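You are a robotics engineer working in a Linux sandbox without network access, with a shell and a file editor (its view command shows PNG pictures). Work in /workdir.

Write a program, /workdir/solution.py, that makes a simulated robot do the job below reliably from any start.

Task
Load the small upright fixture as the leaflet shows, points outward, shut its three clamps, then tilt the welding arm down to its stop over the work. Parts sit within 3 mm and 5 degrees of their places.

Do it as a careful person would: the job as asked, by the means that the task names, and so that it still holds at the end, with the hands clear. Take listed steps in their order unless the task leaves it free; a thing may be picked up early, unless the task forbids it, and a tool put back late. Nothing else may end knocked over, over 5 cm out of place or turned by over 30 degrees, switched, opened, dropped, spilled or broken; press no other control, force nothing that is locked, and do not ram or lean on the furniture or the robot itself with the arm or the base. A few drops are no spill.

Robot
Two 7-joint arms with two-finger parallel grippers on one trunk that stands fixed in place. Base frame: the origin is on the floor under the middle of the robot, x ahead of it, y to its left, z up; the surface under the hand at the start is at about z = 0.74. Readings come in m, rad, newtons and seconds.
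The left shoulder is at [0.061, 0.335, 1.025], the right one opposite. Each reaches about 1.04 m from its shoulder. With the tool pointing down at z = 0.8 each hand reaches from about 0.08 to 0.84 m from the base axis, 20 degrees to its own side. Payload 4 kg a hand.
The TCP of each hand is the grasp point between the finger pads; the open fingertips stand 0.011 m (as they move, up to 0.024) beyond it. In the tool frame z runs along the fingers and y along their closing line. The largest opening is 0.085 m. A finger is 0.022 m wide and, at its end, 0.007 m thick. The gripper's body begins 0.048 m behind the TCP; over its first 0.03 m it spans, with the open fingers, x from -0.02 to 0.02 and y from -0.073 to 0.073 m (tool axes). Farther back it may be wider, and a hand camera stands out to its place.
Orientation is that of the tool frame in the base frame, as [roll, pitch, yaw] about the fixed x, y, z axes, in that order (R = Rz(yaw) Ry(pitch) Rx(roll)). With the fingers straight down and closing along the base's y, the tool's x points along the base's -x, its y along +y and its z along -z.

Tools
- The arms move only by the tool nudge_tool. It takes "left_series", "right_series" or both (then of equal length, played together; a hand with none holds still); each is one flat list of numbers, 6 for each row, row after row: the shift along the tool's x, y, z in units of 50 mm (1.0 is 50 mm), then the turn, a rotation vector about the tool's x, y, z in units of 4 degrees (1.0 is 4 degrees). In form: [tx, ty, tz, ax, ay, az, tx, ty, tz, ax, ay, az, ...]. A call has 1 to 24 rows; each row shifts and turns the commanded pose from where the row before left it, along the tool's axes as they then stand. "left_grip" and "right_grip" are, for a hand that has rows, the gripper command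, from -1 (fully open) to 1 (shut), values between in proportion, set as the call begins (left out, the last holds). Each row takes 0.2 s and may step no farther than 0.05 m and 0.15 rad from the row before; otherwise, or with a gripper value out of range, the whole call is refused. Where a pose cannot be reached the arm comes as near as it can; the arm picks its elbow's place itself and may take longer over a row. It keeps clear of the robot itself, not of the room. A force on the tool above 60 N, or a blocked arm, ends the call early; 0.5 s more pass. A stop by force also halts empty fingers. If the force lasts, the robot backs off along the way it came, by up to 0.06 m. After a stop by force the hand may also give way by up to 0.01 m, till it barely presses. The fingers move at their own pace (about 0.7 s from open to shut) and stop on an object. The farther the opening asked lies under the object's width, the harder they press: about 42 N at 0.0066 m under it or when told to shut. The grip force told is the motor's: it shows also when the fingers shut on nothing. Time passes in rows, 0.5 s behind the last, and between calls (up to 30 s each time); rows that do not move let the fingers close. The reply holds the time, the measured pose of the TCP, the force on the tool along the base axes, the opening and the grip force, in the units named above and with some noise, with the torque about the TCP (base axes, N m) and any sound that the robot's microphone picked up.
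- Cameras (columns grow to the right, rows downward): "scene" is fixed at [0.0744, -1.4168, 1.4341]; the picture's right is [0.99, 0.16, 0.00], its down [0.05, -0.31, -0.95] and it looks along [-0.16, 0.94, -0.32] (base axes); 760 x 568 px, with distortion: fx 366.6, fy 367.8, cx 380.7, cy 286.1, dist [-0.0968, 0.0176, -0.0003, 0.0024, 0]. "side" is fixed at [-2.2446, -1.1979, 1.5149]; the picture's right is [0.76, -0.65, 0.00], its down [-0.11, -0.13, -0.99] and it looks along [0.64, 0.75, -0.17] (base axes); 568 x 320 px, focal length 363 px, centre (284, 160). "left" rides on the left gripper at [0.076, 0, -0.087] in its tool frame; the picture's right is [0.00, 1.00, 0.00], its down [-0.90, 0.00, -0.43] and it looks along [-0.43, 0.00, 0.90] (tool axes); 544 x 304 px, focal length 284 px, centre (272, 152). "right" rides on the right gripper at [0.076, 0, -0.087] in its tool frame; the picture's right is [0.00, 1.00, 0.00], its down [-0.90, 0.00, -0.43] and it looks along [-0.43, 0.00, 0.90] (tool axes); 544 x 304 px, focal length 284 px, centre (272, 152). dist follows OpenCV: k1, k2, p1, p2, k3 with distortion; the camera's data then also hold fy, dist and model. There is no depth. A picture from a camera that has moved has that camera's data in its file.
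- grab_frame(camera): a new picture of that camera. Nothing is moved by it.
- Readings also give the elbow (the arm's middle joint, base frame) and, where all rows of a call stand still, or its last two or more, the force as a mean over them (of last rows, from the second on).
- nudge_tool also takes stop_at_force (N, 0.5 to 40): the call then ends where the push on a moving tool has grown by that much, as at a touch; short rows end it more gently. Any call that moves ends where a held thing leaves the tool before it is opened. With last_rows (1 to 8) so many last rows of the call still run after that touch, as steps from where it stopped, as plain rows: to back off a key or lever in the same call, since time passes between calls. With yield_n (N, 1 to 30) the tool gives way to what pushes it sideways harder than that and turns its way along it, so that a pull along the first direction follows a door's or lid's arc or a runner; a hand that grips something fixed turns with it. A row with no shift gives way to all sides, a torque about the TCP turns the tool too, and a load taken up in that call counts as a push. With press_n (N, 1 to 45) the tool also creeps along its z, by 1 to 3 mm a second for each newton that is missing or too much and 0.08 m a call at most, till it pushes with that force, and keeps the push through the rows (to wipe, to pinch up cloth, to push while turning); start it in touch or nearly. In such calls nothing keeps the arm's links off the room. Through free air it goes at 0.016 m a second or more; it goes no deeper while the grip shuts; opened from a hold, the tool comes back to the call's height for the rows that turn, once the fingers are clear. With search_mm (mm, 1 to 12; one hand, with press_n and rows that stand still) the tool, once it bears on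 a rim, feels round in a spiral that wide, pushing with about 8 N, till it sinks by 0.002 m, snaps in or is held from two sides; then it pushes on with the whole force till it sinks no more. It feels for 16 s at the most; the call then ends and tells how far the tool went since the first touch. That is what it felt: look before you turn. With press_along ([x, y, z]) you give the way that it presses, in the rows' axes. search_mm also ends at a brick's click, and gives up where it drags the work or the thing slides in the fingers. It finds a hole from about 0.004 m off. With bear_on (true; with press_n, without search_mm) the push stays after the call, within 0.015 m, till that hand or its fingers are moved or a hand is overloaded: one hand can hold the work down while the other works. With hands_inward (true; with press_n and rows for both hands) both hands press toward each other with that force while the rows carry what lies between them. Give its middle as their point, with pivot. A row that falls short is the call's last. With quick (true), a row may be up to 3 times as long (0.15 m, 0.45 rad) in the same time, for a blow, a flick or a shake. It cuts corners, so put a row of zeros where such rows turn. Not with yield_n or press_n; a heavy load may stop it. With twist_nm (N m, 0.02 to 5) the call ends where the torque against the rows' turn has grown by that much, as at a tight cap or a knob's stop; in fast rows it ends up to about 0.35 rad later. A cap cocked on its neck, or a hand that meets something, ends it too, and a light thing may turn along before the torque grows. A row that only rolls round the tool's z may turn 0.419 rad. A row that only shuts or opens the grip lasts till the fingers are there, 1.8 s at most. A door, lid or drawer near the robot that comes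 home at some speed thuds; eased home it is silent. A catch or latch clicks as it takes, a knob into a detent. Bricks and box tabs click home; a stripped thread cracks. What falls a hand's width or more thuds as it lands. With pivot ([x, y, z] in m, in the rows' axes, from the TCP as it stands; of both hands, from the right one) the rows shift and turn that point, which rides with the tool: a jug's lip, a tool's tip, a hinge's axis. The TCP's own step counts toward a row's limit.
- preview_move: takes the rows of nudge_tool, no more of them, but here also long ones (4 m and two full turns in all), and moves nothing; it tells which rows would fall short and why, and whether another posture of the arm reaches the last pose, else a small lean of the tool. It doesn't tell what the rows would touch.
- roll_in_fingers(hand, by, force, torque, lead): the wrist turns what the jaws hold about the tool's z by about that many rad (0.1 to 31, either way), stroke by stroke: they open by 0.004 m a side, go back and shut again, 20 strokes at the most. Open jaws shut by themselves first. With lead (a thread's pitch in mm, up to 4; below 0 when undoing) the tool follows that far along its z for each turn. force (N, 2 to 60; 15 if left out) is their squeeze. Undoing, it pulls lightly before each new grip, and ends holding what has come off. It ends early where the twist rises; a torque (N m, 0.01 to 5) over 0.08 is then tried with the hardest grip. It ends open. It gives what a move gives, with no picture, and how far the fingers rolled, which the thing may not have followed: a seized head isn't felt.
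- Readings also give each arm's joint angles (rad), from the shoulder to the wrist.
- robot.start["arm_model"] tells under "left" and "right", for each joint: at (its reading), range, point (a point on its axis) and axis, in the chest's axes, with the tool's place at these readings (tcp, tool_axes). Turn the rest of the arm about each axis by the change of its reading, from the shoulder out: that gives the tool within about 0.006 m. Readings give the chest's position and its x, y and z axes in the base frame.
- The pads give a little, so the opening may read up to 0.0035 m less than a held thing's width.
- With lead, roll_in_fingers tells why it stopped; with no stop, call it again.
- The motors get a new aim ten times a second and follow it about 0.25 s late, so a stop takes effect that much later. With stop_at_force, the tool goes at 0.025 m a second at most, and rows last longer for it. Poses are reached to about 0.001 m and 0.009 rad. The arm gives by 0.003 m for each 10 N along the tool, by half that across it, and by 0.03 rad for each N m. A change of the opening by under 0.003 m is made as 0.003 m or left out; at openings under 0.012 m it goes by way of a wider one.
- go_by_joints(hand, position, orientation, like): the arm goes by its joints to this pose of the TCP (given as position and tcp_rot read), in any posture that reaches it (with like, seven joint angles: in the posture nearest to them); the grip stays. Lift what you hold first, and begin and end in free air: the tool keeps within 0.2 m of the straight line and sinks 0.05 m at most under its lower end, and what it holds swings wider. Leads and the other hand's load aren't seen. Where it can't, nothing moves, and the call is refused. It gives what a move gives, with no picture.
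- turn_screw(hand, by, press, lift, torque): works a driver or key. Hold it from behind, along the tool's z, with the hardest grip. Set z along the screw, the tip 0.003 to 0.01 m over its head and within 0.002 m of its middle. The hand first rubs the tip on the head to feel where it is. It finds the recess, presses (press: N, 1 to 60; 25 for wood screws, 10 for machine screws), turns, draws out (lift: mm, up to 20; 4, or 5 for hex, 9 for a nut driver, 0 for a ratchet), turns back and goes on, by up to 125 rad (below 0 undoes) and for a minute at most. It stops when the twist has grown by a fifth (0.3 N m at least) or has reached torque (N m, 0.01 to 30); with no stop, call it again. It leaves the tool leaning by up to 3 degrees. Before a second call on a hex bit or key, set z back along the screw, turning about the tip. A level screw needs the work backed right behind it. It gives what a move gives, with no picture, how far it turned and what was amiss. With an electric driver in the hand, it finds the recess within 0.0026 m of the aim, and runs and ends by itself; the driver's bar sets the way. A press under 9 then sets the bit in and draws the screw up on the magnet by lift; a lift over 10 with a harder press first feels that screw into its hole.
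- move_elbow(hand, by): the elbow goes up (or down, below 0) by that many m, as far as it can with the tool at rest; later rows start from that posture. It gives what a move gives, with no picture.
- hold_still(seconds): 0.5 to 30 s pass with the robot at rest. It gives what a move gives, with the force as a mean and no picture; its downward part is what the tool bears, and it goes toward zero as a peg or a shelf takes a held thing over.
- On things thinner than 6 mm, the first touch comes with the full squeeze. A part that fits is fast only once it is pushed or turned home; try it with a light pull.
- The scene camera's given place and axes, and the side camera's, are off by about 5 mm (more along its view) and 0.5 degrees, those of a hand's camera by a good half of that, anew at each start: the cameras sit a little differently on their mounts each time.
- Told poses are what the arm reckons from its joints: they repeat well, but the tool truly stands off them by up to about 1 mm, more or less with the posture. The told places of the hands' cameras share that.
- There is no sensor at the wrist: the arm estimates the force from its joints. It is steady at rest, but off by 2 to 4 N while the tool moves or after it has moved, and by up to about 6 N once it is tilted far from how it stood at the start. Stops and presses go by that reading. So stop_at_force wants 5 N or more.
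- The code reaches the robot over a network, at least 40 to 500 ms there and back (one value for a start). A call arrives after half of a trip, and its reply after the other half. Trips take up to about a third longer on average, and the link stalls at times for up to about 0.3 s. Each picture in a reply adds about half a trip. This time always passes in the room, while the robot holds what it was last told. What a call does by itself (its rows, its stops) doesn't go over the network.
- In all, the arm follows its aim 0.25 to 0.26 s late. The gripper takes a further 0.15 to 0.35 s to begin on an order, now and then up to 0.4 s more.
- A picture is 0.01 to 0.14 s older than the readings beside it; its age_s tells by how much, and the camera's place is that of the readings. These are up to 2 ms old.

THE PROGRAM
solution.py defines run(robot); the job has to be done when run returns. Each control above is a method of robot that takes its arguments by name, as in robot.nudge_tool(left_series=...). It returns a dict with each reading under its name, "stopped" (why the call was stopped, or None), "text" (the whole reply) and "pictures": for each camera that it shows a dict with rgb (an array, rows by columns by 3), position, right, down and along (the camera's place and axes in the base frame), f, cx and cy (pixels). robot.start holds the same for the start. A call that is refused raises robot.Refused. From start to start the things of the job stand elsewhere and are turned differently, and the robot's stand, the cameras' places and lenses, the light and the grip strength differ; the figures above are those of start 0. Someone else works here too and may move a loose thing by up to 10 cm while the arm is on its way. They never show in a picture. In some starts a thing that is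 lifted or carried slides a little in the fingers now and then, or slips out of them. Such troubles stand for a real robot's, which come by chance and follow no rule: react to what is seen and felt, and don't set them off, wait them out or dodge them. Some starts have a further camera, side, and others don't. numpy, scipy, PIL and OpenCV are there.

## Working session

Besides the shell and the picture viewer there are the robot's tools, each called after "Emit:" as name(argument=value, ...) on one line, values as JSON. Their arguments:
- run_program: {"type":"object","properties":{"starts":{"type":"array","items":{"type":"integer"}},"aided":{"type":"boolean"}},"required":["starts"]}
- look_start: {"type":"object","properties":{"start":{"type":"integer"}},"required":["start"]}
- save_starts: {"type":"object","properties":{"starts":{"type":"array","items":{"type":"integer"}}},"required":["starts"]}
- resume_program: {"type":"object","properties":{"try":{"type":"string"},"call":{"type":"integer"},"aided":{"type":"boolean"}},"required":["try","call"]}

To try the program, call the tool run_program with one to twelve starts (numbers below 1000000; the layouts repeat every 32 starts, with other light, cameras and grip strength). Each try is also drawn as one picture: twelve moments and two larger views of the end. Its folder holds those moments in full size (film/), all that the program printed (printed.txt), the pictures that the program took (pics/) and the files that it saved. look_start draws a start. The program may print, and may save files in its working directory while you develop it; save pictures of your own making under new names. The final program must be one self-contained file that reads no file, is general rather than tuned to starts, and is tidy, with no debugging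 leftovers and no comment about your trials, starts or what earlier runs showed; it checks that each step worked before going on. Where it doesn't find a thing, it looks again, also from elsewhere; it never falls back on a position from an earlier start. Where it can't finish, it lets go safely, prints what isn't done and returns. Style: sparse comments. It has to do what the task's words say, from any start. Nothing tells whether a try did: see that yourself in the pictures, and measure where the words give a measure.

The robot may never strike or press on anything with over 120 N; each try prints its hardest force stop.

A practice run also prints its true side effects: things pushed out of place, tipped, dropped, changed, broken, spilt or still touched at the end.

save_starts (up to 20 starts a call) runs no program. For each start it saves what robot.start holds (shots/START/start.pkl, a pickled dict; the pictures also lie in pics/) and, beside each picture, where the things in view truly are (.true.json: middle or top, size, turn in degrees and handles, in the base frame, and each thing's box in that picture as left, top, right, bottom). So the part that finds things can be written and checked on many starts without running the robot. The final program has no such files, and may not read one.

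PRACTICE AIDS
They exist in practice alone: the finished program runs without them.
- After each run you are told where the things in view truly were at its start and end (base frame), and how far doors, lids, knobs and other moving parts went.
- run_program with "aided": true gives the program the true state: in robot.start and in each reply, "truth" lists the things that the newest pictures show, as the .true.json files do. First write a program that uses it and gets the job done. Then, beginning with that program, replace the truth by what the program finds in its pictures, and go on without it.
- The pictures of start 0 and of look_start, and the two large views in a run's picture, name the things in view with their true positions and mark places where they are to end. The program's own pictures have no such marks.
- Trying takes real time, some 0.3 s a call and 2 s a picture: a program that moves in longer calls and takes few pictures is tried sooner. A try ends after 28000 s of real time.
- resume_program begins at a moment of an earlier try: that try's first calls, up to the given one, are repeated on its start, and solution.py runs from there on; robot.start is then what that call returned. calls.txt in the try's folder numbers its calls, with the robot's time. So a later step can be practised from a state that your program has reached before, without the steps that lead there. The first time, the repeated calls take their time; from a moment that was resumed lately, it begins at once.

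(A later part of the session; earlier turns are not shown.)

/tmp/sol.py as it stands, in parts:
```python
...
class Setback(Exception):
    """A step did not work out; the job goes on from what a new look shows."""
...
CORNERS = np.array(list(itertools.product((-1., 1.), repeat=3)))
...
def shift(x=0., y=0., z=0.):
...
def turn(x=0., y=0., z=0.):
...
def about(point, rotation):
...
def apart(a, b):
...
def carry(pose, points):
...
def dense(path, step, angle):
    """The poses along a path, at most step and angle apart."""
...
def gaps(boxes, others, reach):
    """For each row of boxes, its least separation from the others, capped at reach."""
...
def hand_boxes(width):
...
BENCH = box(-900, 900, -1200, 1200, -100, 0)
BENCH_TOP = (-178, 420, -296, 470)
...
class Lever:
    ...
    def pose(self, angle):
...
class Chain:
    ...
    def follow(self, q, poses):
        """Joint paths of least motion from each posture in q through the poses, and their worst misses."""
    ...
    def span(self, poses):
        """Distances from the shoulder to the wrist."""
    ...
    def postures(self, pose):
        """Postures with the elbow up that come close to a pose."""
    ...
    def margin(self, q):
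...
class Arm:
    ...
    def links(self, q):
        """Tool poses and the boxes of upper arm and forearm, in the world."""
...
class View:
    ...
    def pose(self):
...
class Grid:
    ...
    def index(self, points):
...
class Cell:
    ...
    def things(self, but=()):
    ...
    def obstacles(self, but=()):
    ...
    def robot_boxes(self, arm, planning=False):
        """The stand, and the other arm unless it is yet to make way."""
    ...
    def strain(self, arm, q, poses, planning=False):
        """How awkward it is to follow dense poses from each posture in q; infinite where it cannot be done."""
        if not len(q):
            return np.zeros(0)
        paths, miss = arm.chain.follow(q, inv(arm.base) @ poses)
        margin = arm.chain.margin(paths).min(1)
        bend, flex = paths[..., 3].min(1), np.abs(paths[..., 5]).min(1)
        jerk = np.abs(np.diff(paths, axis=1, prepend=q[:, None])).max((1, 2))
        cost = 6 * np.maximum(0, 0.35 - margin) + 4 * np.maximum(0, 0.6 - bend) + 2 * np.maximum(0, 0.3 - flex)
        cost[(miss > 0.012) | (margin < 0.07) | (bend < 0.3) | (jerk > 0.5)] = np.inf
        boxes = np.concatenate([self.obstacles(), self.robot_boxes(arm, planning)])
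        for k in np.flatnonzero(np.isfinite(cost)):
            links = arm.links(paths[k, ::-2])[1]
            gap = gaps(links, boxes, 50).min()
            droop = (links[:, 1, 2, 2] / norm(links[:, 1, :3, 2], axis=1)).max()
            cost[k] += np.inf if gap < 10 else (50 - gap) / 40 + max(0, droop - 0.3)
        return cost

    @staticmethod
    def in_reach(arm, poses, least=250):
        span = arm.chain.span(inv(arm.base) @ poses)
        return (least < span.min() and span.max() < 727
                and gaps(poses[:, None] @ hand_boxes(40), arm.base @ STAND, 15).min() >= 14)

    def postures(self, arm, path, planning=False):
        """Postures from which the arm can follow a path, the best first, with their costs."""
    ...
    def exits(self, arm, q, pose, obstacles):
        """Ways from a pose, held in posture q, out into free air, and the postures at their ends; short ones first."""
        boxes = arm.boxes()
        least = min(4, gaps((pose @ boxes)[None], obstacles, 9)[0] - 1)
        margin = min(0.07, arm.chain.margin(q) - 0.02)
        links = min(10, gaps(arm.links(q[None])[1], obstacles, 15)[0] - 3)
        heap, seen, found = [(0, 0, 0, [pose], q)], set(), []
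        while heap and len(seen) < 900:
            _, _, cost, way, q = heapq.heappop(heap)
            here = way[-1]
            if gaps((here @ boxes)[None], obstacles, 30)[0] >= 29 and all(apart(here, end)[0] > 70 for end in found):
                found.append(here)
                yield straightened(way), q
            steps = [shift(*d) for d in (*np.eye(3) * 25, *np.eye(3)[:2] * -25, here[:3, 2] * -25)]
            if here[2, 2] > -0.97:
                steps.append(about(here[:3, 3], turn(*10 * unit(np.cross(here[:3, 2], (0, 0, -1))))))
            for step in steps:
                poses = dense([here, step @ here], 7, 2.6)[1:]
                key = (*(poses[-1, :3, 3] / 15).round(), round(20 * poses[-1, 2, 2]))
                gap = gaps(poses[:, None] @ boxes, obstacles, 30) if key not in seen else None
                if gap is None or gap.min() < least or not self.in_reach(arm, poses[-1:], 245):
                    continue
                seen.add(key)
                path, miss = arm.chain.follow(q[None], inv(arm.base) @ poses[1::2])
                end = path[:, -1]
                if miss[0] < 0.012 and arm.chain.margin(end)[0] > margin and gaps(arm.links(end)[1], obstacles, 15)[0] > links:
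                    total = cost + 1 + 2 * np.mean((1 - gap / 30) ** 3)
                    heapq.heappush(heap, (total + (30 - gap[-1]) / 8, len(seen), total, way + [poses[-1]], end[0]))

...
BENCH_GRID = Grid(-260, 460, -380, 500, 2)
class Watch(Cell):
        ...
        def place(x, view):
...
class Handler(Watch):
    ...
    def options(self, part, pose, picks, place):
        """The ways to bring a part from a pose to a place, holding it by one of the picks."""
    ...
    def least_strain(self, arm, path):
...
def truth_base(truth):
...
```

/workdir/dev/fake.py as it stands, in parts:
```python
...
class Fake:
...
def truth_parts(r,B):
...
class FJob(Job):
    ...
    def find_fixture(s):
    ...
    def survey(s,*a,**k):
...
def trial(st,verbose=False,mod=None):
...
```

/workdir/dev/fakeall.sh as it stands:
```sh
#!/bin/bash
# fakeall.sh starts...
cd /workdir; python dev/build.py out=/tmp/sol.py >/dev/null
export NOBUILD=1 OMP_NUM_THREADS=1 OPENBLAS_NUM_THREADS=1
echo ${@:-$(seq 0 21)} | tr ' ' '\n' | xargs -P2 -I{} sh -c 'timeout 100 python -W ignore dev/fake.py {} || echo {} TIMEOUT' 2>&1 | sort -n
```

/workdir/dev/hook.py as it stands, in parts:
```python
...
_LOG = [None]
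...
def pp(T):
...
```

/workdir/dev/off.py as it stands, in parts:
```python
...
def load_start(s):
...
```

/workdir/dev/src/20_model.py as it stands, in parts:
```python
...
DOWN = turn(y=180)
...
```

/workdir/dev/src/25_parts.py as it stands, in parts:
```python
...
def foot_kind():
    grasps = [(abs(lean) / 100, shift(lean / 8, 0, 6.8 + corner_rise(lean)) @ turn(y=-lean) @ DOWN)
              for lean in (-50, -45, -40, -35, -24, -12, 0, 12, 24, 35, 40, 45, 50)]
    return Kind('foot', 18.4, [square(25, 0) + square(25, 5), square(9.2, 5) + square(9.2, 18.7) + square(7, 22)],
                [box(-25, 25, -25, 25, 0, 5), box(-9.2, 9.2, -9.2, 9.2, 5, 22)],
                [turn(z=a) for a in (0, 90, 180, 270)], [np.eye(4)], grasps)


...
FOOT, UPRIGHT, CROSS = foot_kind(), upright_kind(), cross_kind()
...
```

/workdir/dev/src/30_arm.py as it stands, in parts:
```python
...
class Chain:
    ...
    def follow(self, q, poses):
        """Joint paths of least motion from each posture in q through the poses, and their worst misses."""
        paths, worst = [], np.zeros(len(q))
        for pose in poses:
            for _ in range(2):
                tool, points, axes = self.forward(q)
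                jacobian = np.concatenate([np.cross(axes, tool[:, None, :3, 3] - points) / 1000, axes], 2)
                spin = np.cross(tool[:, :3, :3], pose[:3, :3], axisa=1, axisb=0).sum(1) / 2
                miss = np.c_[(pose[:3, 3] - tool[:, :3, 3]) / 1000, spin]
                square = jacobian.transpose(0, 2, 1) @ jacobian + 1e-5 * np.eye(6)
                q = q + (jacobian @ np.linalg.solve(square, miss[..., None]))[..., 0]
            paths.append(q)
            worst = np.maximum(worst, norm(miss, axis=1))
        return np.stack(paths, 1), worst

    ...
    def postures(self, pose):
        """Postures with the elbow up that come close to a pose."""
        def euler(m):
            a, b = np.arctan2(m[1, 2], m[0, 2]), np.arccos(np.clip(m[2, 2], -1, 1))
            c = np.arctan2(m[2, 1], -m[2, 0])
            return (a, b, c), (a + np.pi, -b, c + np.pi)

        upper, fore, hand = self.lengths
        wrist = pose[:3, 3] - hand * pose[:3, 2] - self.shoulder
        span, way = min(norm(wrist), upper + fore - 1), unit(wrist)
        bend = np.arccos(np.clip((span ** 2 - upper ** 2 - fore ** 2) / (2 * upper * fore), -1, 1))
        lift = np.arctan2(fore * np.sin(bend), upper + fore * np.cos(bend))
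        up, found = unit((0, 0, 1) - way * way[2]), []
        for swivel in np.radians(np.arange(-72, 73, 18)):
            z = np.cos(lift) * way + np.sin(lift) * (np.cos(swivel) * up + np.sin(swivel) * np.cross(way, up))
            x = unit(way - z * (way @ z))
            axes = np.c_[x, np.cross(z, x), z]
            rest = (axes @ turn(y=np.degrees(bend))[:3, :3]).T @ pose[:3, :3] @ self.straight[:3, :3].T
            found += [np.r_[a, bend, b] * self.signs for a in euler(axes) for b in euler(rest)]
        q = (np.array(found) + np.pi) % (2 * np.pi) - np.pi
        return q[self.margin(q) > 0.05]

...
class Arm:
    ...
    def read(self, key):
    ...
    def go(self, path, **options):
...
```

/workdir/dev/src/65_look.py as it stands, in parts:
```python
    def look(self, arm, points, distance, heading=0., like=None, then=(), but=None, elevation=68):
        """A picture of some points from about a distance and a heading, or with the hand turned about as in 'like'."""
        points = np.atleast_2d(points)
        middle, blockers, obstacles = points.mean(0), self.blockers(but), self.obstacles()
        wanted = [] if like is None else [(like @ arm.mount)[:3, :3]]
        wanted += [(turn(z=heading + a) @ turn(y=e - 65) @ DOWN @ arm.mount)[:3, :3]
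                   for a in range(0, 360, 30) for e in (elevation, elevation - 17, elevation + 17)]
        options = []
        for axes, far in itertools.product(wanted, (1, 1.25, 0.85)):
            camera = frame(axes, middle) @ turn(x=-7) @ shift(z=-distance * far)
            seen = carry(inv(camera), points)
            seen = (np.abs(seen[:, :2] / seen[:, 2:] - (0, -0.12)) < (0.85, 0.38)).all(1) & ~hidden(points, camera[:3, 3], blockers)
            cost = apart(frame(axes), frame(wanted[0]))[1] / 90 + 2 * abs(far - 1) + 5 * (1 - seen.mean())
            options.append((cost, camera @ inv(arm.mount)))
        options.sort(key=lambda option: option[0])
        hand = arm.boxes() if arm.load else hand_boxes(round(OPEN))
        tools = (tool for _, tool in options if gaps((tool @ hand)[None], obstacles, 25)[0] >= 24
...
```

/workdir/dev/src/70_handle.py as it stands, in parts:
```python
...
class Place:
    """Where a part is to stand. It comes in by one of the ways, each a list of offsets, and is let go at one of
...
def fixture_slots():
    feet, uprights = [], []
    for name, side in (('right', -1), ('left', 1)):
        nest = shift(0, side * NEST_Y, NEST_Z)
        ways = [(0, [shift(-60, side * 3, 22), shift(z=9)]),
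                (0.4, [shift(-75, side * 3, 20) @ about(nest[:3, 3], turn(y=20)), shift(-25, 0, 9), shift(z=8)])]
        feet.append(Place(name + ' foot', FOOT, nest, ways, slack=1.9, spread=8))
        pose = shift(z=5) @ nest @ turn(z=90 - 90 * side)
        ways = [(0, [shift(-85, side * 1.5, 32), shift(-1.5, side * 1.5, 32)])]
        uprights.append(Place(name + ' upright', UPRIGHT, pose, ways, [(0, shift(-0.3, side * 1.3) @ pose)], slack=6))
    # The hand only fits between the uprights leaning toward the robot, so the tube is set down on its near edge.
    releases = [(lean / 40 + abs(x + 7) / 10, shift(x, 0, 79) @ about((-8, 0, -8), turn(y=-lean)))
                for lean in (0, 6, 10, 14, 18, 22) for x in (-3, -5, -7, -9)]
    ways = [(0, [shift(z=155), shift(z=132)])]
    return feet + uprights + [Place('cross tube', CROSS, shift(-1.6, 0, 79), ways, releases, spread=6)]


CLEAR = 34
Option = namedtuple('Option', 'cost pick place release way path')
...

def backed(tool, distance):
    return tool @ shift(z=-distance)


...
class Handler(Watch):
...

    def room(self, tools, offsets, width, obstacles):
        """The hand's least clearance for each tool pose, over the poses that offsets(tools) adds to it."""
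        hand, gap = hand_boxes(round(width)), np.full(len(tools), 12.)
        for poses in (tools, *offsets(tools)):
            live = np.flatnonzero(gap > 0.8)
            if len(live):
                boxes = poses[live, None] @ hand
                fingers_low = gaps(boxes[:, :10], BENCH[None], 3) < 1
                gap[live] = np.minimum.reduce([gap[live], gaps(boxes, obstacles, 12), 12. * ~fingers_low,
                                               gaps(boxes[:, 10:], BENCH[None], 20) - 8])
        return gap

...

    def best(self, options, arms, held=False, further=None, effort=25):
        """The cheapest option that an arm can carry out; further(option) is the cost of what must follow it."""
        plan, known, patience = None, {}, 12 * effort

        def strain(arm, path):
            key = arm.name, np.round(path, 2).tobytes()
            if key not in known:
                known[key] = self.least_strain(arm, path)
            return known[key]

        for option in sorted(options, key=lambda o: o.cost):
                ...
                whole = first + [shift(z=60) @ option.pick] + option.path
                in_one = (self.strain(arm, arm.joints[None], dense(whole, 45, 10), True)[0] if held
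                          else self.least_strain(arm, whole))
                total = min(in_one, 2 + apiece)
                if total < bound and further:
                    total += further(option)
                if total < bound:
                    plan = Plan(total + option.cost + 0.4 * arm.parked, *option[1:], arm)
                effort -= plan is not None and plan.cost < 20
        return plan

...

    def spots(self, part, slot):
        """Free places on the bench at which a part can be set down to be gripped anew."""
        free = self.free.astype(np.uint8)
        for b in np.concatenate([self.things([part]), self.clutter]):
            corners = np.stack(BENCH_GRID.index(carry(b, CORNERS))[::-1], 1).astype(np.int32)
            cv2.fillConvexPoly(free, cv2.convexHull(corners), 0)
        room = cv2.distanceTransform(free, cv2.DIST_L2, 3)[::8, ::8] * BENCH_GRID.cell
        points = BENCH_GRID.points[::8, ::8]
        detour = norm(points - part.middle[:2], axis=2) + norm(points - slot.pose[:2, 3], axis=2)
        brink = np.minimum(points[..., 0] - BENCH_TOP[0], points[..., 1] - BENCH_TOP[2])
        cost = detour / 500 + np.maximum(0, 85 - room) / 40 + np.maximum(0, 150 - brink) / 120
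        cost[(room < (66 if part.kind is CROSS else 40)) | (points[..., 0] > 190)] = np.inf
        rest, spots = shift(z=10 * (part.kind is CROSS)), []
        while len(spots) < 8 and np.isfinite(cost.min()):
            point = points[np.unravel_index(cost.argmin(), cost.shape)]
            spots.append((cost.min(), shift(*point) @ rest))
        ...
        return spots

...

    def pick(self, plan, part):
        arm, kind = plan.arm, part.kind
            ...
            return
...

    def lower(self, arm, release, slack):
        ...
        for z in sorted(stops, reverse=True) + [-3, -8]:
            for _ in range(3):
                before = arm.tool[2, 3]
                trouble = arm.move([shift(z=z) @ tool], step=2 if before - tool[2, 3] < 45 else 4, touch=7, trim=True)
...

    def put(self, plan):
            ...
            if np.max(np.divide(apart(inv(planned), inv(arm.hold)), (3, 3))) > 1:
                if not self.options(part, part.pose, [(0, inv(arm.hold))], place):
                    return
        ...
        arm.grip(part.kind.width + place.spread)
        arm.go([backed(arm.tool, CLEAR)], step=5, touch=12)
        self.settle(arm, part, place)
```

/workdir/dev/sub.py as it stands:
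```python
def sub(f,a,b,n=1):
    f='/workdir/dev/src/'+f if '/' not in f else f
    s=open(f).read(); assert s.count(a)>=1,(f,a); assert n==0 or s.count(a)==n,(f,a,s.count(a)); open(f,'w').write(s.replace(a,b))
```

```bash
cd /workdir && cat > dev/t7.py <<'E'
import sys; sys.path.insert(0,'/workdir/dev')
import warnings; warnings.simplefilter('ignore')
from fake import *
import signal
def h(*a): raise TimeoutError()
signal.signal(signal.SIGALRM,h)
for st in map(int,sys.argv[1:]):
    signal.alarm(40)
    trial(st,1); print([x.name for x in traceback.extract_tb(trial.exc.__traceback__)])
E
export OMP_NUM_THREADS=1; (python dev/t7.py 0 2 9 > /tmp/o1 2>&1 &  python dev/t7.py 10 18 20 > /tmp/o2 2>&1; wait); cat /tmp/o1 /tmp/o2 | grep -v '^  \|lowered\|^$'; python dev/t4.py 14 2; python dev/t6.py 8
```

```text
PICK right foot left None 6.91 [ -97.  -224.    30.7] [  0.   0. 169.]
PUT right foot left None 5.09 [-100. -220.    0.] [   0.    0. -150.]
PICK right foot left right foot 3.37 [-105.7 -210.2   31.5] [  0.  45. 120.]
PUT right foot left right foot 2.08 [  0.  -75.2  29.8] [  0.   0. -90.]
PICK left foot right left foot 7.57 [ 148.6 -240.1   31.5] [ -0. -45.  78.]
PUT left foot right left foot 5.75 [ 0.  75.2 29.8] [ 0.  0. 90.]
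PICK right upright right None 5.81 [ 12.6 228.8  28.5] [-0. 28.  2.]
PUT right upright right None 5.62 [188. 116.   0.] [  0.   0. -60.]
PICK right upright left right upright 2.43 [191.  110.8 161.6] [  0.   0. 120.]
PUT right upright left right upright 1.3 [ -0.3 -76.5  34.8] [  0.   0. 180.]
PICK left upright left None 5.23 [ 19.6 284.2  28.5] [ 0. 28. -2.]
PUT left upright left None 4.38 [140. 180.   0.] [  0.   0. -60.]
PICK left upright right left upright 2.22 [137.  185.2 161.6] [  0.  -0. -60.]
PUT left upright right left upright 1.0 [-0.3 76.5 34.8] [0. 0. 0.]
0 parts 5 t=416 calls=187 swings=54 pics=43 cpu=39 l_6.91 l>3.37 r>7.57 r_5.81 l>2.43 l_5.23 r>2.22 Traceback (most recent call last):
TimeoutError
['trial', 'work', 'fill', 'plan', 'best', 'further', 'options', 'h']
PICK right foot right None 31.46 [125.3 -79.6  32.5] [  0. -12. 131.]
PUT right foot right None 30.9 [ 156. -124.    0.] [0. 0. 0.]
PICK right foot right None 30.91 [ 156.  -124.    30.7] [ 0.  0. 90.]
2 parts 5 t=69 calls=36 swings=6 pics=12 cpu=39 r_31.46 r_30.91 Traceback (most recent call last):
TimeoutError
['trial', 'work', 'fill', 'plan', 'best', 'further', 'best', 'strain', 'least_strain', 'postures', 'strain', 'gaps', 'nonzero', '_wrapfunc', 'h']
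PICK right foot left right foot 3.07 [-125.2  -45.6   31.5] [  -0.   45. -172.]
PUT right foot left right foot 1.5 [  0.  -75.2  29.8] [  0.   0. 180.]
PICK left foot left left foot 4.57 [ -10.3 -243.    31.5] [   0.   45. -175.]
PUT left foot left left foot 3.84 [ 0.  75.2 29.8] [  0.   0. 180.]
PICK right upright left None 34.6 [119.1 168.7  26.1] [  0.   0. 144.]
PUT right upright left None 34.29 [172. 244.   0.] [0. 0. 0.]
PICK right upright left None 11.28 [172.  259.2 120.2] [  0. -50. -90.]
PUT right upright left None 7.24 [188. 324.   0.] [  0.   0. 150.]
PICK right upright left right upright 2.13 [179.8 328.7 161.1] [  0. -12. -30.]
PUT right upright left right upright 1.14 [ -0.3 -76.5  34.8] [  0.   0. 180.]
PICK left upright left None 5.54 [ 13.6 286.9  28.5] [ 0. 28.  5.]
PUT left upright left None 5.1 [ 12. 260.   0.] [   0.    0. -120.]
PICK left upright left left upright 2.06 [ 15.  265.2 161.6] [   0.   -0. -120.]
PUT left upright left left upright 1.45 [-0.3 76.5 34.8] [0. 0. 0.]
9 parts 5 t=401 calls=184 swings=48 pics=43 cpu=39 l>3.07 l>4.57 l_34.6 l_11.28 l>2.13 l_5.54 l>2.06 Traceback (most recent call last):
TimeoutError
['trial', 'work', 'fill', 'plan', 'best', 'further', 'options', 'h']
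PICK right foot left right foot 3.09 [ -33.1 -231.    31.5] [  0.  45. 170.]
PUT right foot left right foot 1.48 [  0.  -75.2  29.8] [  0.   0. -90.]
PICK left foot right None 8.34 [ 180.6 -124.6   32.5] [  0. -12.  10.]
PUT left foot right None 5.46 [-100. -204.    0.] [   0.    0. -150.]
PICK left foot right left foot 2.79 [-105.7 -194.2   31.5] [ -0.  45. 120.]
PUT left foot right left foot 1.73 [ 0.  75.2 29.8] [  0.   0. -90.]
PICK right upright left None 6.9 [ 40.4 236.9  28.5] [  -0.  -28. -173.]
PUT right upright left None 4.65 [140. 180.   0.] [  0.   0. -90.]
PICK right upright left right upright 1.65 [140.  174.  161.6] [-0.  0. 90.]
PUT right upright left right upright 1.15 [ -0.3 -76.5  34.8] [  0.   0. 180.]
PICK left upright left left upright 5.62 [ 18.4 324.3  28.5] [ 0. 28. 11.]
PUT left upright left left upright 4.15 [-0.3 76.5 34.8] [0. 0. 0.]
10 parts 5 t=394 calls=175 swings=59 pics=38 cpu=39 l>3.09 r_8.34 r>2.79 l_6.9 l>1.65 l>5.62 Traceback (most recent call last):
TimeoutError
['trial', 'work', 'fill', 'plan', 'best', 'further', 'options', 'room', 'gaps', 'cross', 'h']
PICK right foot right right foot 5.95 [-103.9 -197.6   32.2] [  0. -40. 113.]
PUT right foot right right foot 7.33 [  0.  -75.2  29.8] [  0.   0. -90.]
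PICK left foot right None 9.34 [ 110.  -199.    30.7] [ 0.  0. 75.]
PUT left foot right None 8.2 [156. 148.   0.] [   0.    0. -150.]
PICK left foot left left foot 5.98 [150.3 157.8  31.5] [  0.  45. 120.]
PUT left foot left left foot 4.06 [ 0.  75.2 29.8] [  0.   0. -90.]
PICK right upright right None 8.55 [ 38.1 215.5  28.2] [   0.  -15. -166.]
PUT right upright right None 6.29 [ 76. 228.   0.] [  0.   0. -30.]
PICK right upright right right upright 2.27 [ 81.2 225.  161.6] [  0.  -0. 150.]
PUT right upright right right upright 1.45 [ -0.3 -76.5  34.8] [  0.   0. 180.]
PICK left upright left None 6.41 [ 29.5 309.1  26.1] [   0.    0. -175.]
PUT left upright left None 5.07 [ 92. 244.   0.] [  0.   0. -30.]
PICK left upright right left upright 2.37 [ 86.8 247.  161.6] [ -0.   0. -30.]
PUT left upright right left upright 3.33 [-0.3 76.5 34.8] [0. 0. 0.]
18 parts 5 t=394 calls=188 swings=52 pics=43 cpu=39 r>5.95 r_9.34 l>5.98 r_8.55 r>2.27 l_6.41 r>2.37 Traceback (most recent call last):
TimeoutError
['trial', 'work', 'fill', 'plan', 'best', 'further', 'options', 'room', 'gaps', 'h']
PICK right foot left right foot 3.18 [-110.6 -237.9   31.5] [  0.  45. 159.]
PUT right foot left right foot 1.74 [  0.  -75.2  29.8] [0. 0. 0.]
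PICK left foot right left foot 3.84 [ 154.2 -205.7   31.5] [  0. -45.  30.]
PUT left foot right left foot 3.95 [ 0.  75.2 29.8] [ 0.  0. 90.]
PICK right upright left None 7.7 [ -6.4 235.8  28.5] [ 0. 28. -3.]
PUT right upright left None 5.72 [ -4. 228.   0.] [   0.    0. -120.]
PICK right upright left right upright 2.48 [ -8.7 219.8 161.1] [  0. -12.  60.]
PUT right upright left right upright 1.29 [ -0.3 -76.5  34.8] [  0.   0. 180.]
PICK left upright left None 4.69 [  5.5 297.1  28.5] [ 0. 28.  5.]
PUT left upright left None 4.56 [ 60. 260.   0.] [  0.   0. -90.]
PICK left upright left left upright 1.84 [ 60.  266.  161.6] [  0.   0. -90.]
PUT left upright left left upright 1.48 [-0.3 76.5 34.8] [0. 0. 0.]
20 parts 5 t=343 calls=152 swings=36 pics=38 cpu=38 l>3.18 r>3.84 l_7.7 l>2.48 l_4.69 l>1.84 Traceback (most recent call last):
TimeoutError
['trial', 'work', 'fill', 'plan', 'best', 'further', 'options', 'room', 'gaps', 'h']
foot [180. -63.   0.] [0. 0. 6.]
[180.  -63.   30.7] [0. 0. 6.] -1.0  10.3(15 [125   8 253])   6.5(14 [ 82 -26 215])  -2.8(14 [ 82 -26 215])
[176.5 -63.4  32.5] [  0. -12.   6.] -0.98  -3.5( 4 [125  15  54]) -10.7(14 [ 82 -26 215]) -26.1(14 [ 82 -26 215])
[180.  -63.   30.7] [ 0.  0. 96.] -1.0   6.8( 9 [424   0 128])   0.6( 9 [424   0 128])   0.6( 9 [424   0 128])
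[180.4 -66.5  32.5] [  0. -12.  96.] -0.98   4.4( 9 [424   0 128])  -1.7( 9 [424   0 128])  -2.1( 9 [424   0 128])
[180.7 -69.7  33.1] [  0. -24.  96.] -0.91   4.6( 9 [424   0 128])  -3.8( 9 [424   0 128])  -4.7( 9 [424   0 128])
[181.  -72.3  32.7] [  0. -35.  96.] -0.82   0.8(15 [424   0 128])  -4.1( 9 [424   0 128])  -6.7( 9 [424   0 128])
[181.1 -73.3  32.2] [  0. -40.  96.] -0.77  -1.3(15 [424   0 128])  -3.5( 9 [424   0 128])  -7.4( 9 [424   0 128])
[181.2 -74.2  31.5] [ -0. -45.  96.] -0.71  -3.6(15 [424   0 128])  -3.6(15 [424   0 128])  -7.4( 9 [424   0 128])
[181.3 -75.   30.6] [  0. -50.  96.] -0.64  -4.0(15 [424   0 128])  -4.0(15 [424   0 128])  -6.1( 9 [424   0 128])
[176.5 -63.4  32.5] [   0.   12. -174.] -0.98  -3.5( 9 [125  15  54])  -9.7(15 [ 82 -26 215])  -9.7(15 [ 82 -26 215])
[181.3 -75.   30.6] [  0.  50. -84.] -0.64  -4.0(15 [424   0 128])  -4.0(15 [424   0 128])  -6.1( 4 [424   0 128])
[181.2 -74.2  31.5] [  0.  45. -84.] -0.71  -3.6(15 [424   0 128])  -3.6(15 [424   0 128])  -7.4( 4 [424   0 128])
[181.1 -73.3  32.2] [ -0.  40. -84.] -0.77  -1.3(15 [424   0 128])  -3.5( 4 [424   0 128])  -7.4( 4 [424   0 128])
[181.  -72.3  32.7] [ -0.  35. -84.] -0.82   0.8(15 [424   0 128])  -4.1( 4 [424   0 128])  -6.7( 4 [424   0 128])
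[180.7 -69.7  33.1] [ -0.  24. -84.] -0.91   4.6( 4 [424   0 128])  -3.8( 4 [424   0 128])  -4.7( 4 [424   0 128])
[180.4 -66.5  32.5] [  0.  12. -84.] -0.98   4.4( 4 [424   0 128])  -1.7( 4 [424   0 128])  -2.1( 4 [424   0 128])
[180.  -63.   30.7] [  0.   0. -84.] -1.0  -6.5(14 [125   8 165])  -6.5(14 [125   8 165])  -6.5(14 [125   8 165])
PICK right foot right None 5.47 [  59.8 -211.3   30.7] [ 0.  0. 83.]
PUT right foot right None 5.07 [ 124. -204.    0.] [  0.   0. 120.]
lowered to -0.0
PICK right foot left right foot 3.57 [ 114.2 -209.7   31.5] [  -0.   45. -150.]
PUT right foot left right foot 1.68 [  0.  -75.2  29.8] [ 0.  0. 90.]
lowered to -0.0
PICK left foot left left foot 3.0 [-105.7 -226.3   31.5] [  0.  45. 112.]
PUT left foot left left foot 3.97 [ 0.  75.2 29.8] [0. 0. 0.]
lowered to -0.0
PICK right upright left None 8.81 [-18.3 220.3  26.1] [  0.   0. 175.]
PUT right upright left None 6.87 [-68. 260.   0.] [  0.   0. -30.]
lowered to -0.0
PICK right upright left right upright 2.43 [-62.8 257.  161.6] [  0.  -0. 150.]
PUT right upright left right upright 1.45 [ -0.3 -76.5  34.8] [  0.   0. 180.]
lowered to -0.0

8 parts 5 t=300 calls=135 swings=42 pics=32 cpu=15 r_5.47 l>3.57 l>3.0 l_8.81 l>2.43 Setback('no way to bring the left upright in') trial work fill plan
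part [ 16.  285.6  12.5] [-12.  90.   0.] picks 16 direct 1 options 220 onward []
spots [(0.5, array([ 92., 260.])), (0.6, array([ 12., 260.])), (0.6, array([140., 196.])), (0.7, array([172., 260.])), (0.9, array([188., 132.])), (1.1, array([-68., 260.])), (1.2, array([188., 340.])), (1.4, array([ 188., -108.]))]
    0.41 [124.7 308.7  28.2] [-0. 15. 12.] [('right', 900.0, inf), ('left', 905.0, inf)]
    0.6 [118.7 307.5  26.1] [ 0.  0. 12.] [('right', 854.0, inf), ('left', 821.0, inf)]
    0.71 [124.7 308.7  28.2] [   0.  -15. -168.] [('right', 900.0, inf), ('left', 905.0, inf)]
    0.83 [100.2 303.5  28.2] [-0. 15. 12.] [('right', 886.0, inf), ('left', 880.0, inf)]
    0.9 [118.7 307.5  26.1] [   0.    0. -168.] [('right', 854.0, inf), ('left', 821.0, inf)]
    1.02 [ 94.2 302.3  26.1] [ 0.  0. 12.] [('right', 841.0, inf), ('left', 796.0, inf)]
    1.02 [143.1 312.7  26.1] [ 0.  0. 12.] [('right', 867.0, inf), ('left', 845.0, inf)]
    1.13 [100.2 303.5  28.2] [   0.  -15. -168.] [('right', 886.0, inf), ('left', 880.0, inf)]
    1.25 [ 75.8 298.3  28.2] [-0. 15. 12.] [('right', 872.0, inf), ('left', 856.0, inf)]
    1.28 [158.8 316.   26.1] [ 0.  0. 12.] [('right', 875.0, inf), ('left', 861.0, inf)]
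    1.32 [ 94.2 302.3  26.1] [   0.    0. -168.] [('right', 841.0, inf), ('left', 796.0, inf)]
    1.32 [143.1 312.7  26.1] [   0.    0. -168.] [('right', 867.0, inf), ('left', 845.0, inf)]
    1.43 [ 69.8 297.1  26.1] [ 0.  0. 12.] [('right', 829.0, inf), ('left', 772.0, inf)]
    1.55 [ 75.8 298.3  28.2] [   0.  -15. -168.] [('right', 872.0, inf), ('left', 856.0, inf)]
```

```bash
cd /workdir && cat > dev/t8.py <<'E'
import sys; sys.path.insert(0,'/workdir/dev')
import warnings; warnings.simplefilter('ignore')
from fake import *
st=2
r=load_start(st); f=Fake(r.start); j=FJob(f); f.job=j; j.B=truth_base(r.truth); j.P=truth_parts(r,j.B)
sol._LOG[0]=open('/dev/null','w')
j.find_fixture(); j.survey()
p=j.parts[0]; slot=j.slots[0]; arm=j.arms[0]
print(arm.chain.range.T)
for o in j.options(p,p.pose,FOOT.grasps,slot):
    poses=dense(o.path,45,10); q=arm.chain.postures(inv(arm.base)@poses[0])
    print(round(o.cost,2),len(o.way),pp(o.path[-1]@inv(DOWN)),arm.chain.span(inv(arm.base)@poses).round(),len(q),j.in_reach(arm,poses),j.least_strain(arm,o.path))
    if len(q) and len(o.way)==3:
        paths,miss=arm.chain.follow(q,inv(arm.base)@poses); k=arm.chain.margin(paths).min(1).argmax(); print('   ',paths[k,0],paths[k,-1],miss[k],gaps(arm.links(paths[k])[1],np.concatenate([j.obstacles(),j.robot_boxes(arm,True)]),50))
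E
python dev/t8.py
```

```text
[[-3.05 -2.2  -3.05  0.03 -3.05 -2.04 -3.05]
 [ 3.05  2.2   3.05  2.53  3.05  2.04  3.05]]
3.02 2 [-12.1 -75.2  60.4] [  0.  50. 180.] [216. 239. 264. 264.] 0 False inf
2.57 2 [-11.3 -75.2  61.3] [  0.  45. 180.] [231. 255. 280. 280.] 0 False inf
3.89 2 [-10.4 -75.2  62. ] [  0.  40. 180.] [250. 274. 299. 298.] 0 True inf
3.4 2 [-10.4 -75.2  62. ] [  0. -40.   0.] [250. 274. 299. 298.] 0 True inf
2.08 2 [-11.3 -75.2  61.3] [  0. -45.   0.] [231. 255. 280. 280.] 0 False inf
2.53 2 [-12.1 -75.2  60.4] [  0. -50.   0.] [216. 239. 264. 264.] 0 False inf
3.42 3 [-12.1 -75.2  60.4] [  0.  50. 180.] [288. 260. 242. 264. 264.] 32 False inf
    [-1.37  1.22 -1.5   2.35  1.86  1.01 -1.14] [-1.36  1.55 -1.37  2.43  2.57  1.09 -1.36] 0.03852469564046575 [50. 50. 50. 50. 50.]
2.91 3 [-11.3 -75.2  61.3] [  0.  45. 180.] [313. 281. 258. 280. 280.] 32 True inf
    [-1.33  1.2  -1.52  2.27  1.7   1.05 -1.05] [-1.33  1.46 -1.4   2.38  2.4   1.06 -1.33] 0.03693217299003794 [50. 50. 50. 50. 50.]
4.29 3 [-10.4 -75.2  62. ] [  0.  40. 180.] [338. 305. 277. 299. 298.] 32 True inf
    [-1.29  1.19 -1.53  2.19  1.57  1.1  -0.96] [-1.3   1.39 -1.42  2.32  2.23  1.03 -1.28] 0.033357571951220834 [50. 50. 50. 50. 50.]
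3.8 3 [-10.4 -75.2  62. ] [  0. -40.   0.] [338. 305. 277. 299. 298.] 32 True inf
    [-1.29  1.19 -1.53  2.19  1.57  1.1   2.18] [-1.3   1.39 -1.42  2.32  2.23  1.03  1.86] 0.03338396903036131 [50. 50. 50. 50. 50.]
2.42 3 [-11.3 -75.2  61.3] [  0. -45.   0.] [313. 281. 258. 280. 280.] 32 True inf
    [-1.33  1.2  -1.52  2.27  1.7   1.05  2.09] [-1.33  1.46 -1.4   2.38  2.4   1.06  1.81] 0.036956869209916796 [50. 50. 50. 50. 50.]
2.93 3 [-12.1 -75.2  60.4] [  0. -50.   0.] [288. 260. 242. 264. 264.] 32 False inf
    [-1.37  1.22 -1.5   2.35  1.86  1.01  2.  ] [-1.36  1.55 -1.37  2.43  2.57  1.09  1.78] 0.03852451997594113 [50. 50. 50. 50. 50.]
```

```bash
cd /workdir && python - <<'E'
import sys; sys.path.insert(0,'dev')
from sub import sub
sub('30_arm.py',"for _ in range(2):\n                tool, points","for _ in range(3):\n                tool, points")
sub('30_arm.py',"self.margin(q) > 0.05","self.margin(q) > 0.04")
sub('50_plan.py',"(miss > 0.012) | (margin < 0.07) | (bend < 0.3) | (jerk > 0.5)","(miss > 0.004) | (margin < 0.05) | (bend < 0.3) | (jerk > 0.6)")
sub('50_plan.py',"margin = min(0.07,","margin = min(0.05,")
sub('50_plan.py',"miss[0] < 0.012","miss[0] < 0.004")
sub('50_plan.py',"poses[-1:], 245)","poses[-1:])")
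sub('50_plan.py',"def in_reach(arm, poses, least=250):","def in_reach(arm, poses):")
sub('50_plan.py',"least < span.min()","255 < span.min()")
sub('25_parts.py',"(-50, -45, -40, -35, -24, -12, 0, 12, 24, 35, 40, 45, 50)","(-50, -45, -40, -32, -22, -11, 0, 11, 22, 32, 40, 45, 50)")
s=open('dev/src/70_handle.py').read()
a=s.index('CLEAR = 34'); b=s.index('def backed')
s=s[:a]+'''Fit = namedtuple('Fit', 'cost grasp place release way')
Option = namedtuple('Option', 'cost pick place release way path')
Plan = namedtuple('Plan', Option._fields + ('arm',))
CLEAR = 22


'''+s[b:]
a=s.index('    def room'); b=s.index('    def best')
s=s[:a]+'''    def room(self, part, steps, width):
        """The hand's least clearance over some steps, each of which holds one pose for every candidate."""
        hand, obstacles, gap = hand_boxes(round(width)), self.obstacles([part])[:-1], np.full(len(steps[0]), 12.)
        for poses in steps:
            live = np.flatnonzero(gap > 0.5)
            if len(live):
                boxes = poses[live, None] @ hand
                fingers_low = gaps(boxes[:, :10], BENCH[None], 3) < 1
                gap[live] = np.minimum.reduce([gap[live], gaps(boxes, obstacles, 12), 12. * ~fingers_low,
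                                               gaps(boxes[:, 10:], BENCH[None], 20) - 8])
        return gap

    def picks(self, part, pose, grasps):
        """Those of the grasps, each (cost, pose in the part's frame, ...), that can be made with the part at a pose."""
        grasps = [g for g in grasps if (pose @ g[1])[2, 2] < -0.6]
        tools = np.reshape([pose @ g[1] for g in grasps], (-1, 4, 4))
        gap = self.room(part, [backed(tools, d) for d in (0, CLEAR / 2, CLEAR)], part.kind.width + 14)
        return [(g[0] + 3 / least, *g[1:]) for g, least in zip(grasps, gap) if least > 1.2]

    def fits(self, part, grasps, place):
        """The ways to put a part that is held by one of the grasps in a place, and to draw the hand back."""
        tries = [(cost + more, grasp, release) for cost, grasp in grasps for more, release in place.releases
                 if (release @ grasp)[2, 2] < 0.1]
        tools, found = np.reshape([release @ grasp for _, grasp, release in tries], (-1, 4, 4)), []
        for more, way in place.ways:
            steps = dense([offset @ place.pose for offset in way] + [place.pose], 15, 5)[::-1] @ inv(place.pose)
            gap = self.room(part, steps[:, None] @ tools, part.kind.width + place.spread)
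            found += [Fit(cost + more + 3 / least, grasp, place, release, way)
                      for (cost, grasp, release), least in zip(tries, gap) if least > 0.5]
        return found

    @staticmethod
    def options(pose, fits):
        return [Option(cost + apart(pose @ grasp, release @ grasp)[1] / 200, pose @ grasp, place, release, way,
                       [offset @ release @ grasp for offset in (*way, np.eye(4))]) for cost, grasp, place, release, way in fits]

'''+s[b:]
a=s.index('    def spots'); b=s.index('    def pick(')
s=s[:a]+'''    def spots(self, part, pose, slot, rest):
        """Free places on the bench at which a part can be set down, resting so, to be gripped anew."""
        free = self.free.astype(np.uint8)
        for b in np.concatenate([self.things([part]), self.clutter]):
            corners = np.stack(BENCH_GRID.index(carry(b, CORNERS))[::-1], 1).astype(np.int32)
            cv2.fillConvexPoly(free, cv2.convexHull(corners), 0)
        room, points = cv2.distanceTransform(free, cv2.DIST_L2, 3) * BENCH_GRID.cell, BENCH_GRID.points[::8, ::8]
        detour = norm(points - pose[:2, 3], axis=2) + norm(points - slot.pose[:2, 3], axis=2)
        brink = np.minimum(points[..., 0] - BENCH_TOP[0], points[..., 1] - BENCH_TOP[2])
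        stretch = np.min([np.abs(norm(points - carry(arm.base, arm.chain.shoulder)[:2], axis=2) - 480) for arm in self.arms_in_use], 0)
        cost = (detour / 500 + np.maximum(0, 85 - room[::8, ::8]) / 40 + np.maximum(0, 150 - brink) / 120
                + np.maximum(0, stretch - 110) / 100)
        cost[(room[::8, ::8] < 36) | (points[..., 0] > 190)] = np.inf
        places = []
        while len(places) < 8 and np.isfinite(cost.min()):
            point = points[np.unravel_index(cost.argmin(), cost.shape)]
            releases = [(cost.min(), release) for release in (shift(*point) @ turn(z=yaw) @ rest for yaw in range(0, 360, 30))
                        if room[BENCH_GRID.index(carry(release, part.kind.points))].min() > 12]
            places.append(Place(None, part.kind, shift(*point), [(0, [shift(z=30)])], releases, 6 if part.kind is UPRIGHT else 3))
            cost[norm(points - point, axis=2) < 70] = np.inf
        return places

    def plan(self, part, slot):
        """The next transfer on a part's way to its slot: straight there, or to a spot where it is gripped anew."""
        kind, holders = part.kind, [arm for arm in self.arms if arm.load is part]
        grasps = [(cost, s @ grasp) for s in kind.symmetries for cost, grasp in kind.grasps]
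        endings = [fit._replace(grasp=s @ fit.grasp, release=fit.release @ inv(s))
                   for fit in self.fits(part, grasps, slot) for s in kind.symmetries]

        def search(pose, regrips, effort, held=False):
            arms = holders if held else self.arms_in_use
            if held:
                picks = [(0, inv(arms[0].hold))]
                fits = [fit._replace(grasp=picks[0][1], release=fit.release @ s) for s in kind.symmetries
                        for fit in self.fits(part, [(0, s @ picks[0][1])], slot)]
            else:
                fits = self.picks(part, pose, endings)
            direct = self.best(self.options(pose, fits), arms, held, effort=effort)
            if not regrips or direct and (direct.cost < 6 or held):
                return direct
            if not held:
                picks = sorted(self.picks(part, pose, grasps), key=lambda pick: pick[0])
                picks = [p for p in picks if any(self.in_reach(arm, (pose @ p[1])[None]) for arm in arms)][:16]
            level = [rest @ s for rest in kind.rests for s in kind.symmetries]
            rest = np.eye(4) if kind is UPRIGHT and regrips == 1 else max(level, key=lambda r: r[2, :3] @ pose[2, :3])
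            fits = [fit for place in self.spots(part, pose, slot, rest) for fit in self.fits(part, picks, place)]
            onward = {}

            def further(option):
                key = option.release.tobytes()
                if key not in onward and len(onward) < 60 // regrips ** 2:
                    plan = search(option.release, regrips - 1, 3)
                    onward[key] = plan.cost if plan else np.inf
                return onward.get(key, np.inf)

            plans = direct, self.best(self.options(pose, fits), arms, held, further, effort // regrips ** 3 + 1)
            return min((plan for plan in plans if plan), key=lambda plan: plan.cost, default=None)

        plan = search(part.pose, 1, 25, bool(holders)) or search(part.pose, 2, 25, bool(holders))
        if plan is None:
            raise Setback(f'no way to bring the {slot.name} in')
        return plan

'''+s[b:]
s=s.replace("effort -= plan is not None and plan.cost < 20","effort -= plan is not None").replace("None, {}, 12 * effort","None, {}, 60 + 12 * effort")
s=s.replace("self.options(part, part.pose, [(0, inv(arm.hold))], place)","self.fits(part, [(0, inv(arm.hold))], Place(None, part.kind, place.pose, [(0, plan.way)], [(0, release)], spread=place.spread))")
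s=s.replace("arm.go([backed(arm.tool, CLEAR)], step=5, touch=12)","arm.go([offset @ arm.tool for offset in plan.way[::-1]], step=5, touch=12)")
s=s.replace("shift(-25, 0, 9), shift(z=8)])]","shift(-25, 0, 9), shift(z=8)]),\n                (1, [shift(-85, side * 3, 12) @ about(nest[:3, 3], turn(y=12)), shift(-55, 0, 6), shift(z=6)])]")
open('dev/src/70_handle.py','w').write(s)
E
dev/fakeall.sh
```

```text
0 parts 5 t=682 calls=295 swings=84 pics=64 cpu=53 l_7.67 l>2.99 r>6.14 r_5.18 r>1.95 r_4.01 r>1.36 r_8.61 r>3.45 
1 parts 5 t=611 calls=261 swings=65 pics=59 cpu=36 r_7.4 l>4.19 r>7.33 r_5.92 r>1.94 r_3.96 r>1.37 l>3.73 
2 parts 5 t=567 calls=246 swings=46 pics=59 cpu=30 r_7.18 r>4.76 r>6.8 r_5.9 r>2.05 r_4.37 r>1.73 l>5.34 
3 parts 5 t=526 calls=222 swings=51 pics=53 cpu=23 l>3.41 r>4.61 l_6.98 l>2.15 l_5.26 l>1.62 l>2.76 
4 parts 5 t=605 calls=253 swings=77 pics=54 cpu=28 l>4.18 l>3.88 l_5.33 l>1.88 r_4.94 r>1.61 r>3.17 
5 parts 5 t=521 calls=215 swings=62 pics=48 cpu=20 l>3.32 r>4.54 r_5.92 l>2.53 l>2.68 l>4.29 
6 parts 5 t=522 calls=213 swings=56 pics=48 cpu=20 l>3.24 r>4.26 l_7.66 l>2.07 l>4.53 r>3.29 
7 parts 5 t=547 calls=226 swings=57 pics=53 cpu=22 l>4.05 l>4.82 l_4.91 l>2.12 l_5.05 l>1.81 l>3.08 
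8 parts 5 t=255 calls=108 swings=32 pics=28 cpu=9 r>6.4 r>3.03 l_7.83 l>2.31 Setback('no way to bring the left upright in') trial work fill plan
9 parts 5 t=520 calls=210 swings=55 pics=47 cpu=24 l>3.07 l>2.48 l_7.96 r>2.46 l>4.22 l_7.1 
10 parts 5 t=610 calls=258 swings=61 pics=57 cpu=41 l>3.09 r_6.99 r>2.49 l_6.24 l>1.67 l>3.07 l_5.37 l>2.91 
11 parts 5 t=659 calls=272 swings=74 pics=59 cpu=33 r_7.82 l>4.34 l>4.26 l_5.21 l>1.98 l_5.39 l>1.7 l>3.43 
12 parts 5 t=533 calls=222 swings=50 pics=54 cpu=23 r>4.3 l>4.78 l_4.89 l>1.95 l_4.91 l>2.37 l>2.73 
13 parts 5 t=504 calls=210 swings=35 pics=54 cpu=20 l>4.3 l>4.07 l_5.6 l>2.04 l_5.04 l>2.37 l>2.76 
14 parts 5 t=87 calls=35 swings=15 pics=10 cpu=5 l>3.23 r_7.48 NoWay('no place to look from') trial work fill pick inspect look
15 parts 5 t=491 calls=203 swings=33 pics=52 cpu=20 l>3.62 l>2.84 l_5.42 l>2.1 l_3.77 l>1.54 l>3.57 
16 parts 5 t=527 calls=219 swings=61 pics=48 cpu=20 l>3.41 r>3.75 l_6.66 l>2.09 l>5.32 l>2.82 
17 parts 5 t=498 calls=212 swings=36 pics=52 cpu=21 l>3.26 r>4.02 l_6.63 l>1.56 l_4.45 l>1.61 l>2.66 
18 parts 5 t=479 calls=208 swings=35 pics=54 cpu=21 r>4.29 r>5.22 r_5.97 r>1.96 r_4.85 r>1.65 r>5.07 
19 parts 5 t=496 calls=202 swings=51 pics=47 cpu=21 l>3.38 r>3.76 l_5.99 l>2.18 l>3.19 l>3.68 
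20 parts 5 t=548 calls=229 swings=59 pics=52 cpu=33 l>3.18 r>3.84 l_7.32 r>3.03 l>4.19 l_5.02 l>2.66 
21 parts 5 t=493 calls=205 swings=53 pics=48 cpu=19 l>3.47 r>4.58 l_5.88 l>1.67 l>2.77 l>2.69 
```

```bash
cd /workdir && python - <<'E'
import sys; sys.path.insert(0,'dev')
from sub import sub
sub('65_look.py',"(1, 1.25, 0.85)","(1, 1.25, 0.85, 1.6, 2)")
E
python dev/build.py
```

```text
/workdir/solution.py 1647 lines
```

Emit:
run_program(starts=[17], aided=true)

```text
start 17: the program crashed; ended at 180 s after 77 calls; force stops 0; side effects: none; picture: runs/009_start17/film.png
truly, at the start (base frame, m): spigot foot middle [0.429, -0.237, 0.751], turned 160.0 degrees; pointed upright middle [0.543, 0.16, 0.752], turned -84.0 degrees; spigot foot middle [0.686, -0.286, 0.751], turned -19.0 degrees; pointed upright middle [0.629, 0.245, 0.752], turned -93.0 degrees; short cross tube middle [0.41, 0.05, 0.75], turned 91.0 degrees; right fixture clamp lever middle [0.495, -0.179, 0.892], turned to 98.0 degrees (shut 0.0, open 98.0); right fixture clamp plunger middle [0.536, -0.162, 0.892], slid to 0.0121 (shut -0.001, open 0.014); left fixture clamp lever middle [0.495, 0.089, 0.892], turned to 98.0 degrees (shut 0.0, open 98.0); middle fixture clamp lever middle [0.476, -0.045, 0.862], turned to 98.0 degrees (shut 0.0, open 98.0); left fixture clamp plunger middle [0.536, 0.073, 0.892], slid to 0.0121 (shut -0.001, open 0.014); middle fixture clamp plunger middle [0.492, -0.045, 0.822], slid to 0.0121 (shut -0.001, open 0.014); welding arm middle [0.659, -0.037, 0.932], turned to 0.0 degrees (shut 0.0, open 50.0)
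truly, at the end (base frame, m): spigot foot middle [0.535, -0.12, 0.781], turned -180.0 degrees; pointed upright middle [0.543, 0.16, 0.752], turned -84.0 degrees; spigot foot middle [0.665, -0.195, 0.765], turned 48.0 degrees; pointed upright middle [0.629, 0.245, 0.752], turned -93.0 degrees; short cross tube middle [0.41, 0.05, 0.75], turned 91.0 degrees; right fixture clamp plunger middle [0.536, -0.162, 0.892], slid to 0.0121 (shut -0.001, open 0.014); right fixture clamp lever middle [0.495, -0.179, 0.892], turned to 98.0 degrees (shut 0.0, open 98.0); welding arm middle [0.659, -0.037, 0.932], turned to 0.0 degrees (shut 0.0, open 50.0); middle fixture clamp lever middle [0.476, -0.045, 0.862], turned to 98.0 degrees (shut 0.0, open 98.0); middle fixture clamp plunger middle [0.492, -0.045, 0.822], slid to 0.0121 (shut -0.001, open 0.014); left fixture clamp plunger middle [0.536, 0.073, 0.892], slid to 0.0121 (shut -0.001, open 0.014); left fixture clamp lever middle [0.495, 0.089, 0.892], turned to 98.0 degrees (shut 0.0, open 98.0); leaflet middle [0.894, -0.045, 1.013], turned -90.0 degrees
truly, parts that move: right fixture clamp lever turns from 0 (shut) to 98 (open) degrees: 98 at the start, 98 to 98 on the way, 98 at the end; right fixture clamp plunger slides from -1 (shut) to 14 (open) mm: 12.1 at the start, 12.1 to 12.1 on the way, 12.1 at the end; left fixture clamp lever turns from 0 (shut) to 98 (open) degrees: 98 at the start, 98 to 98 on the way, 98 at the end; middle fixture clamp lever turns from 0 (shut) to 98 (open) degrees: 98 at the start, 98 to 98 on the way, 98 at the end; left fixture clamp plunger slides from -1 (shut) to 14 (open) mm: 12.1 at the start, 12.1 to 12.1 on the way, 12.1 at the end; middle fixture clamp plunger slides from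 -1 (shut) to 14 (open) mm: 12.1 at the start, 12.1 to 12.1 on the way, 12.1 at the end; welding arm turns from 0 (shut) to 50 (open) degrees: 0 at the start, 0 to 0 on the way, 0 at the end
Traceback (most recent call last):
  File "solution.py", line 1622, in run
    Job(robot).work()
    ~~~~~~~~~~~~~~~^^
  File "solution.py", line 1611, in work
    self.fill(slot)
    ~~~~~~~~~^^^^^^
  File "solution.py", line 1529, in fill
    return self.put(plan)
           ~~~~~~~~^^^^^^
  File "solution.py", line 1488, in put
    self.travel(arm, plan.path)
    ~~~~~~~~~~~^^^^^^^^^^^^^^^^
  File "solution.py", line 837, in travel
    self.arrive(arm, path, then)
    ~~~~~~~~~~~^^^^^^^^^^^^^^^^^
  File "solution.py", line 847, in arrive
    return self.drive(arm, route)
           ~~~~~~~~~~^^^^^^^^^^^^
  File "solution.py", line 830, in drive
    arm.go(path, step=10, touch=16)
    ~~~~~~^^^^^^^^^^^^^^^^^^^^^^^^^
  File "solution.py", line 512, in go
    self.mind_load(trouble)
    ~~~~~~~~~~~~~~^^^^^^^^^
  File "solution.py", line 518, in mind_load
    raise Setback(f'the {self.load.kind.name} slipped out')
<run_path>.Setback: the foot slipped out
```

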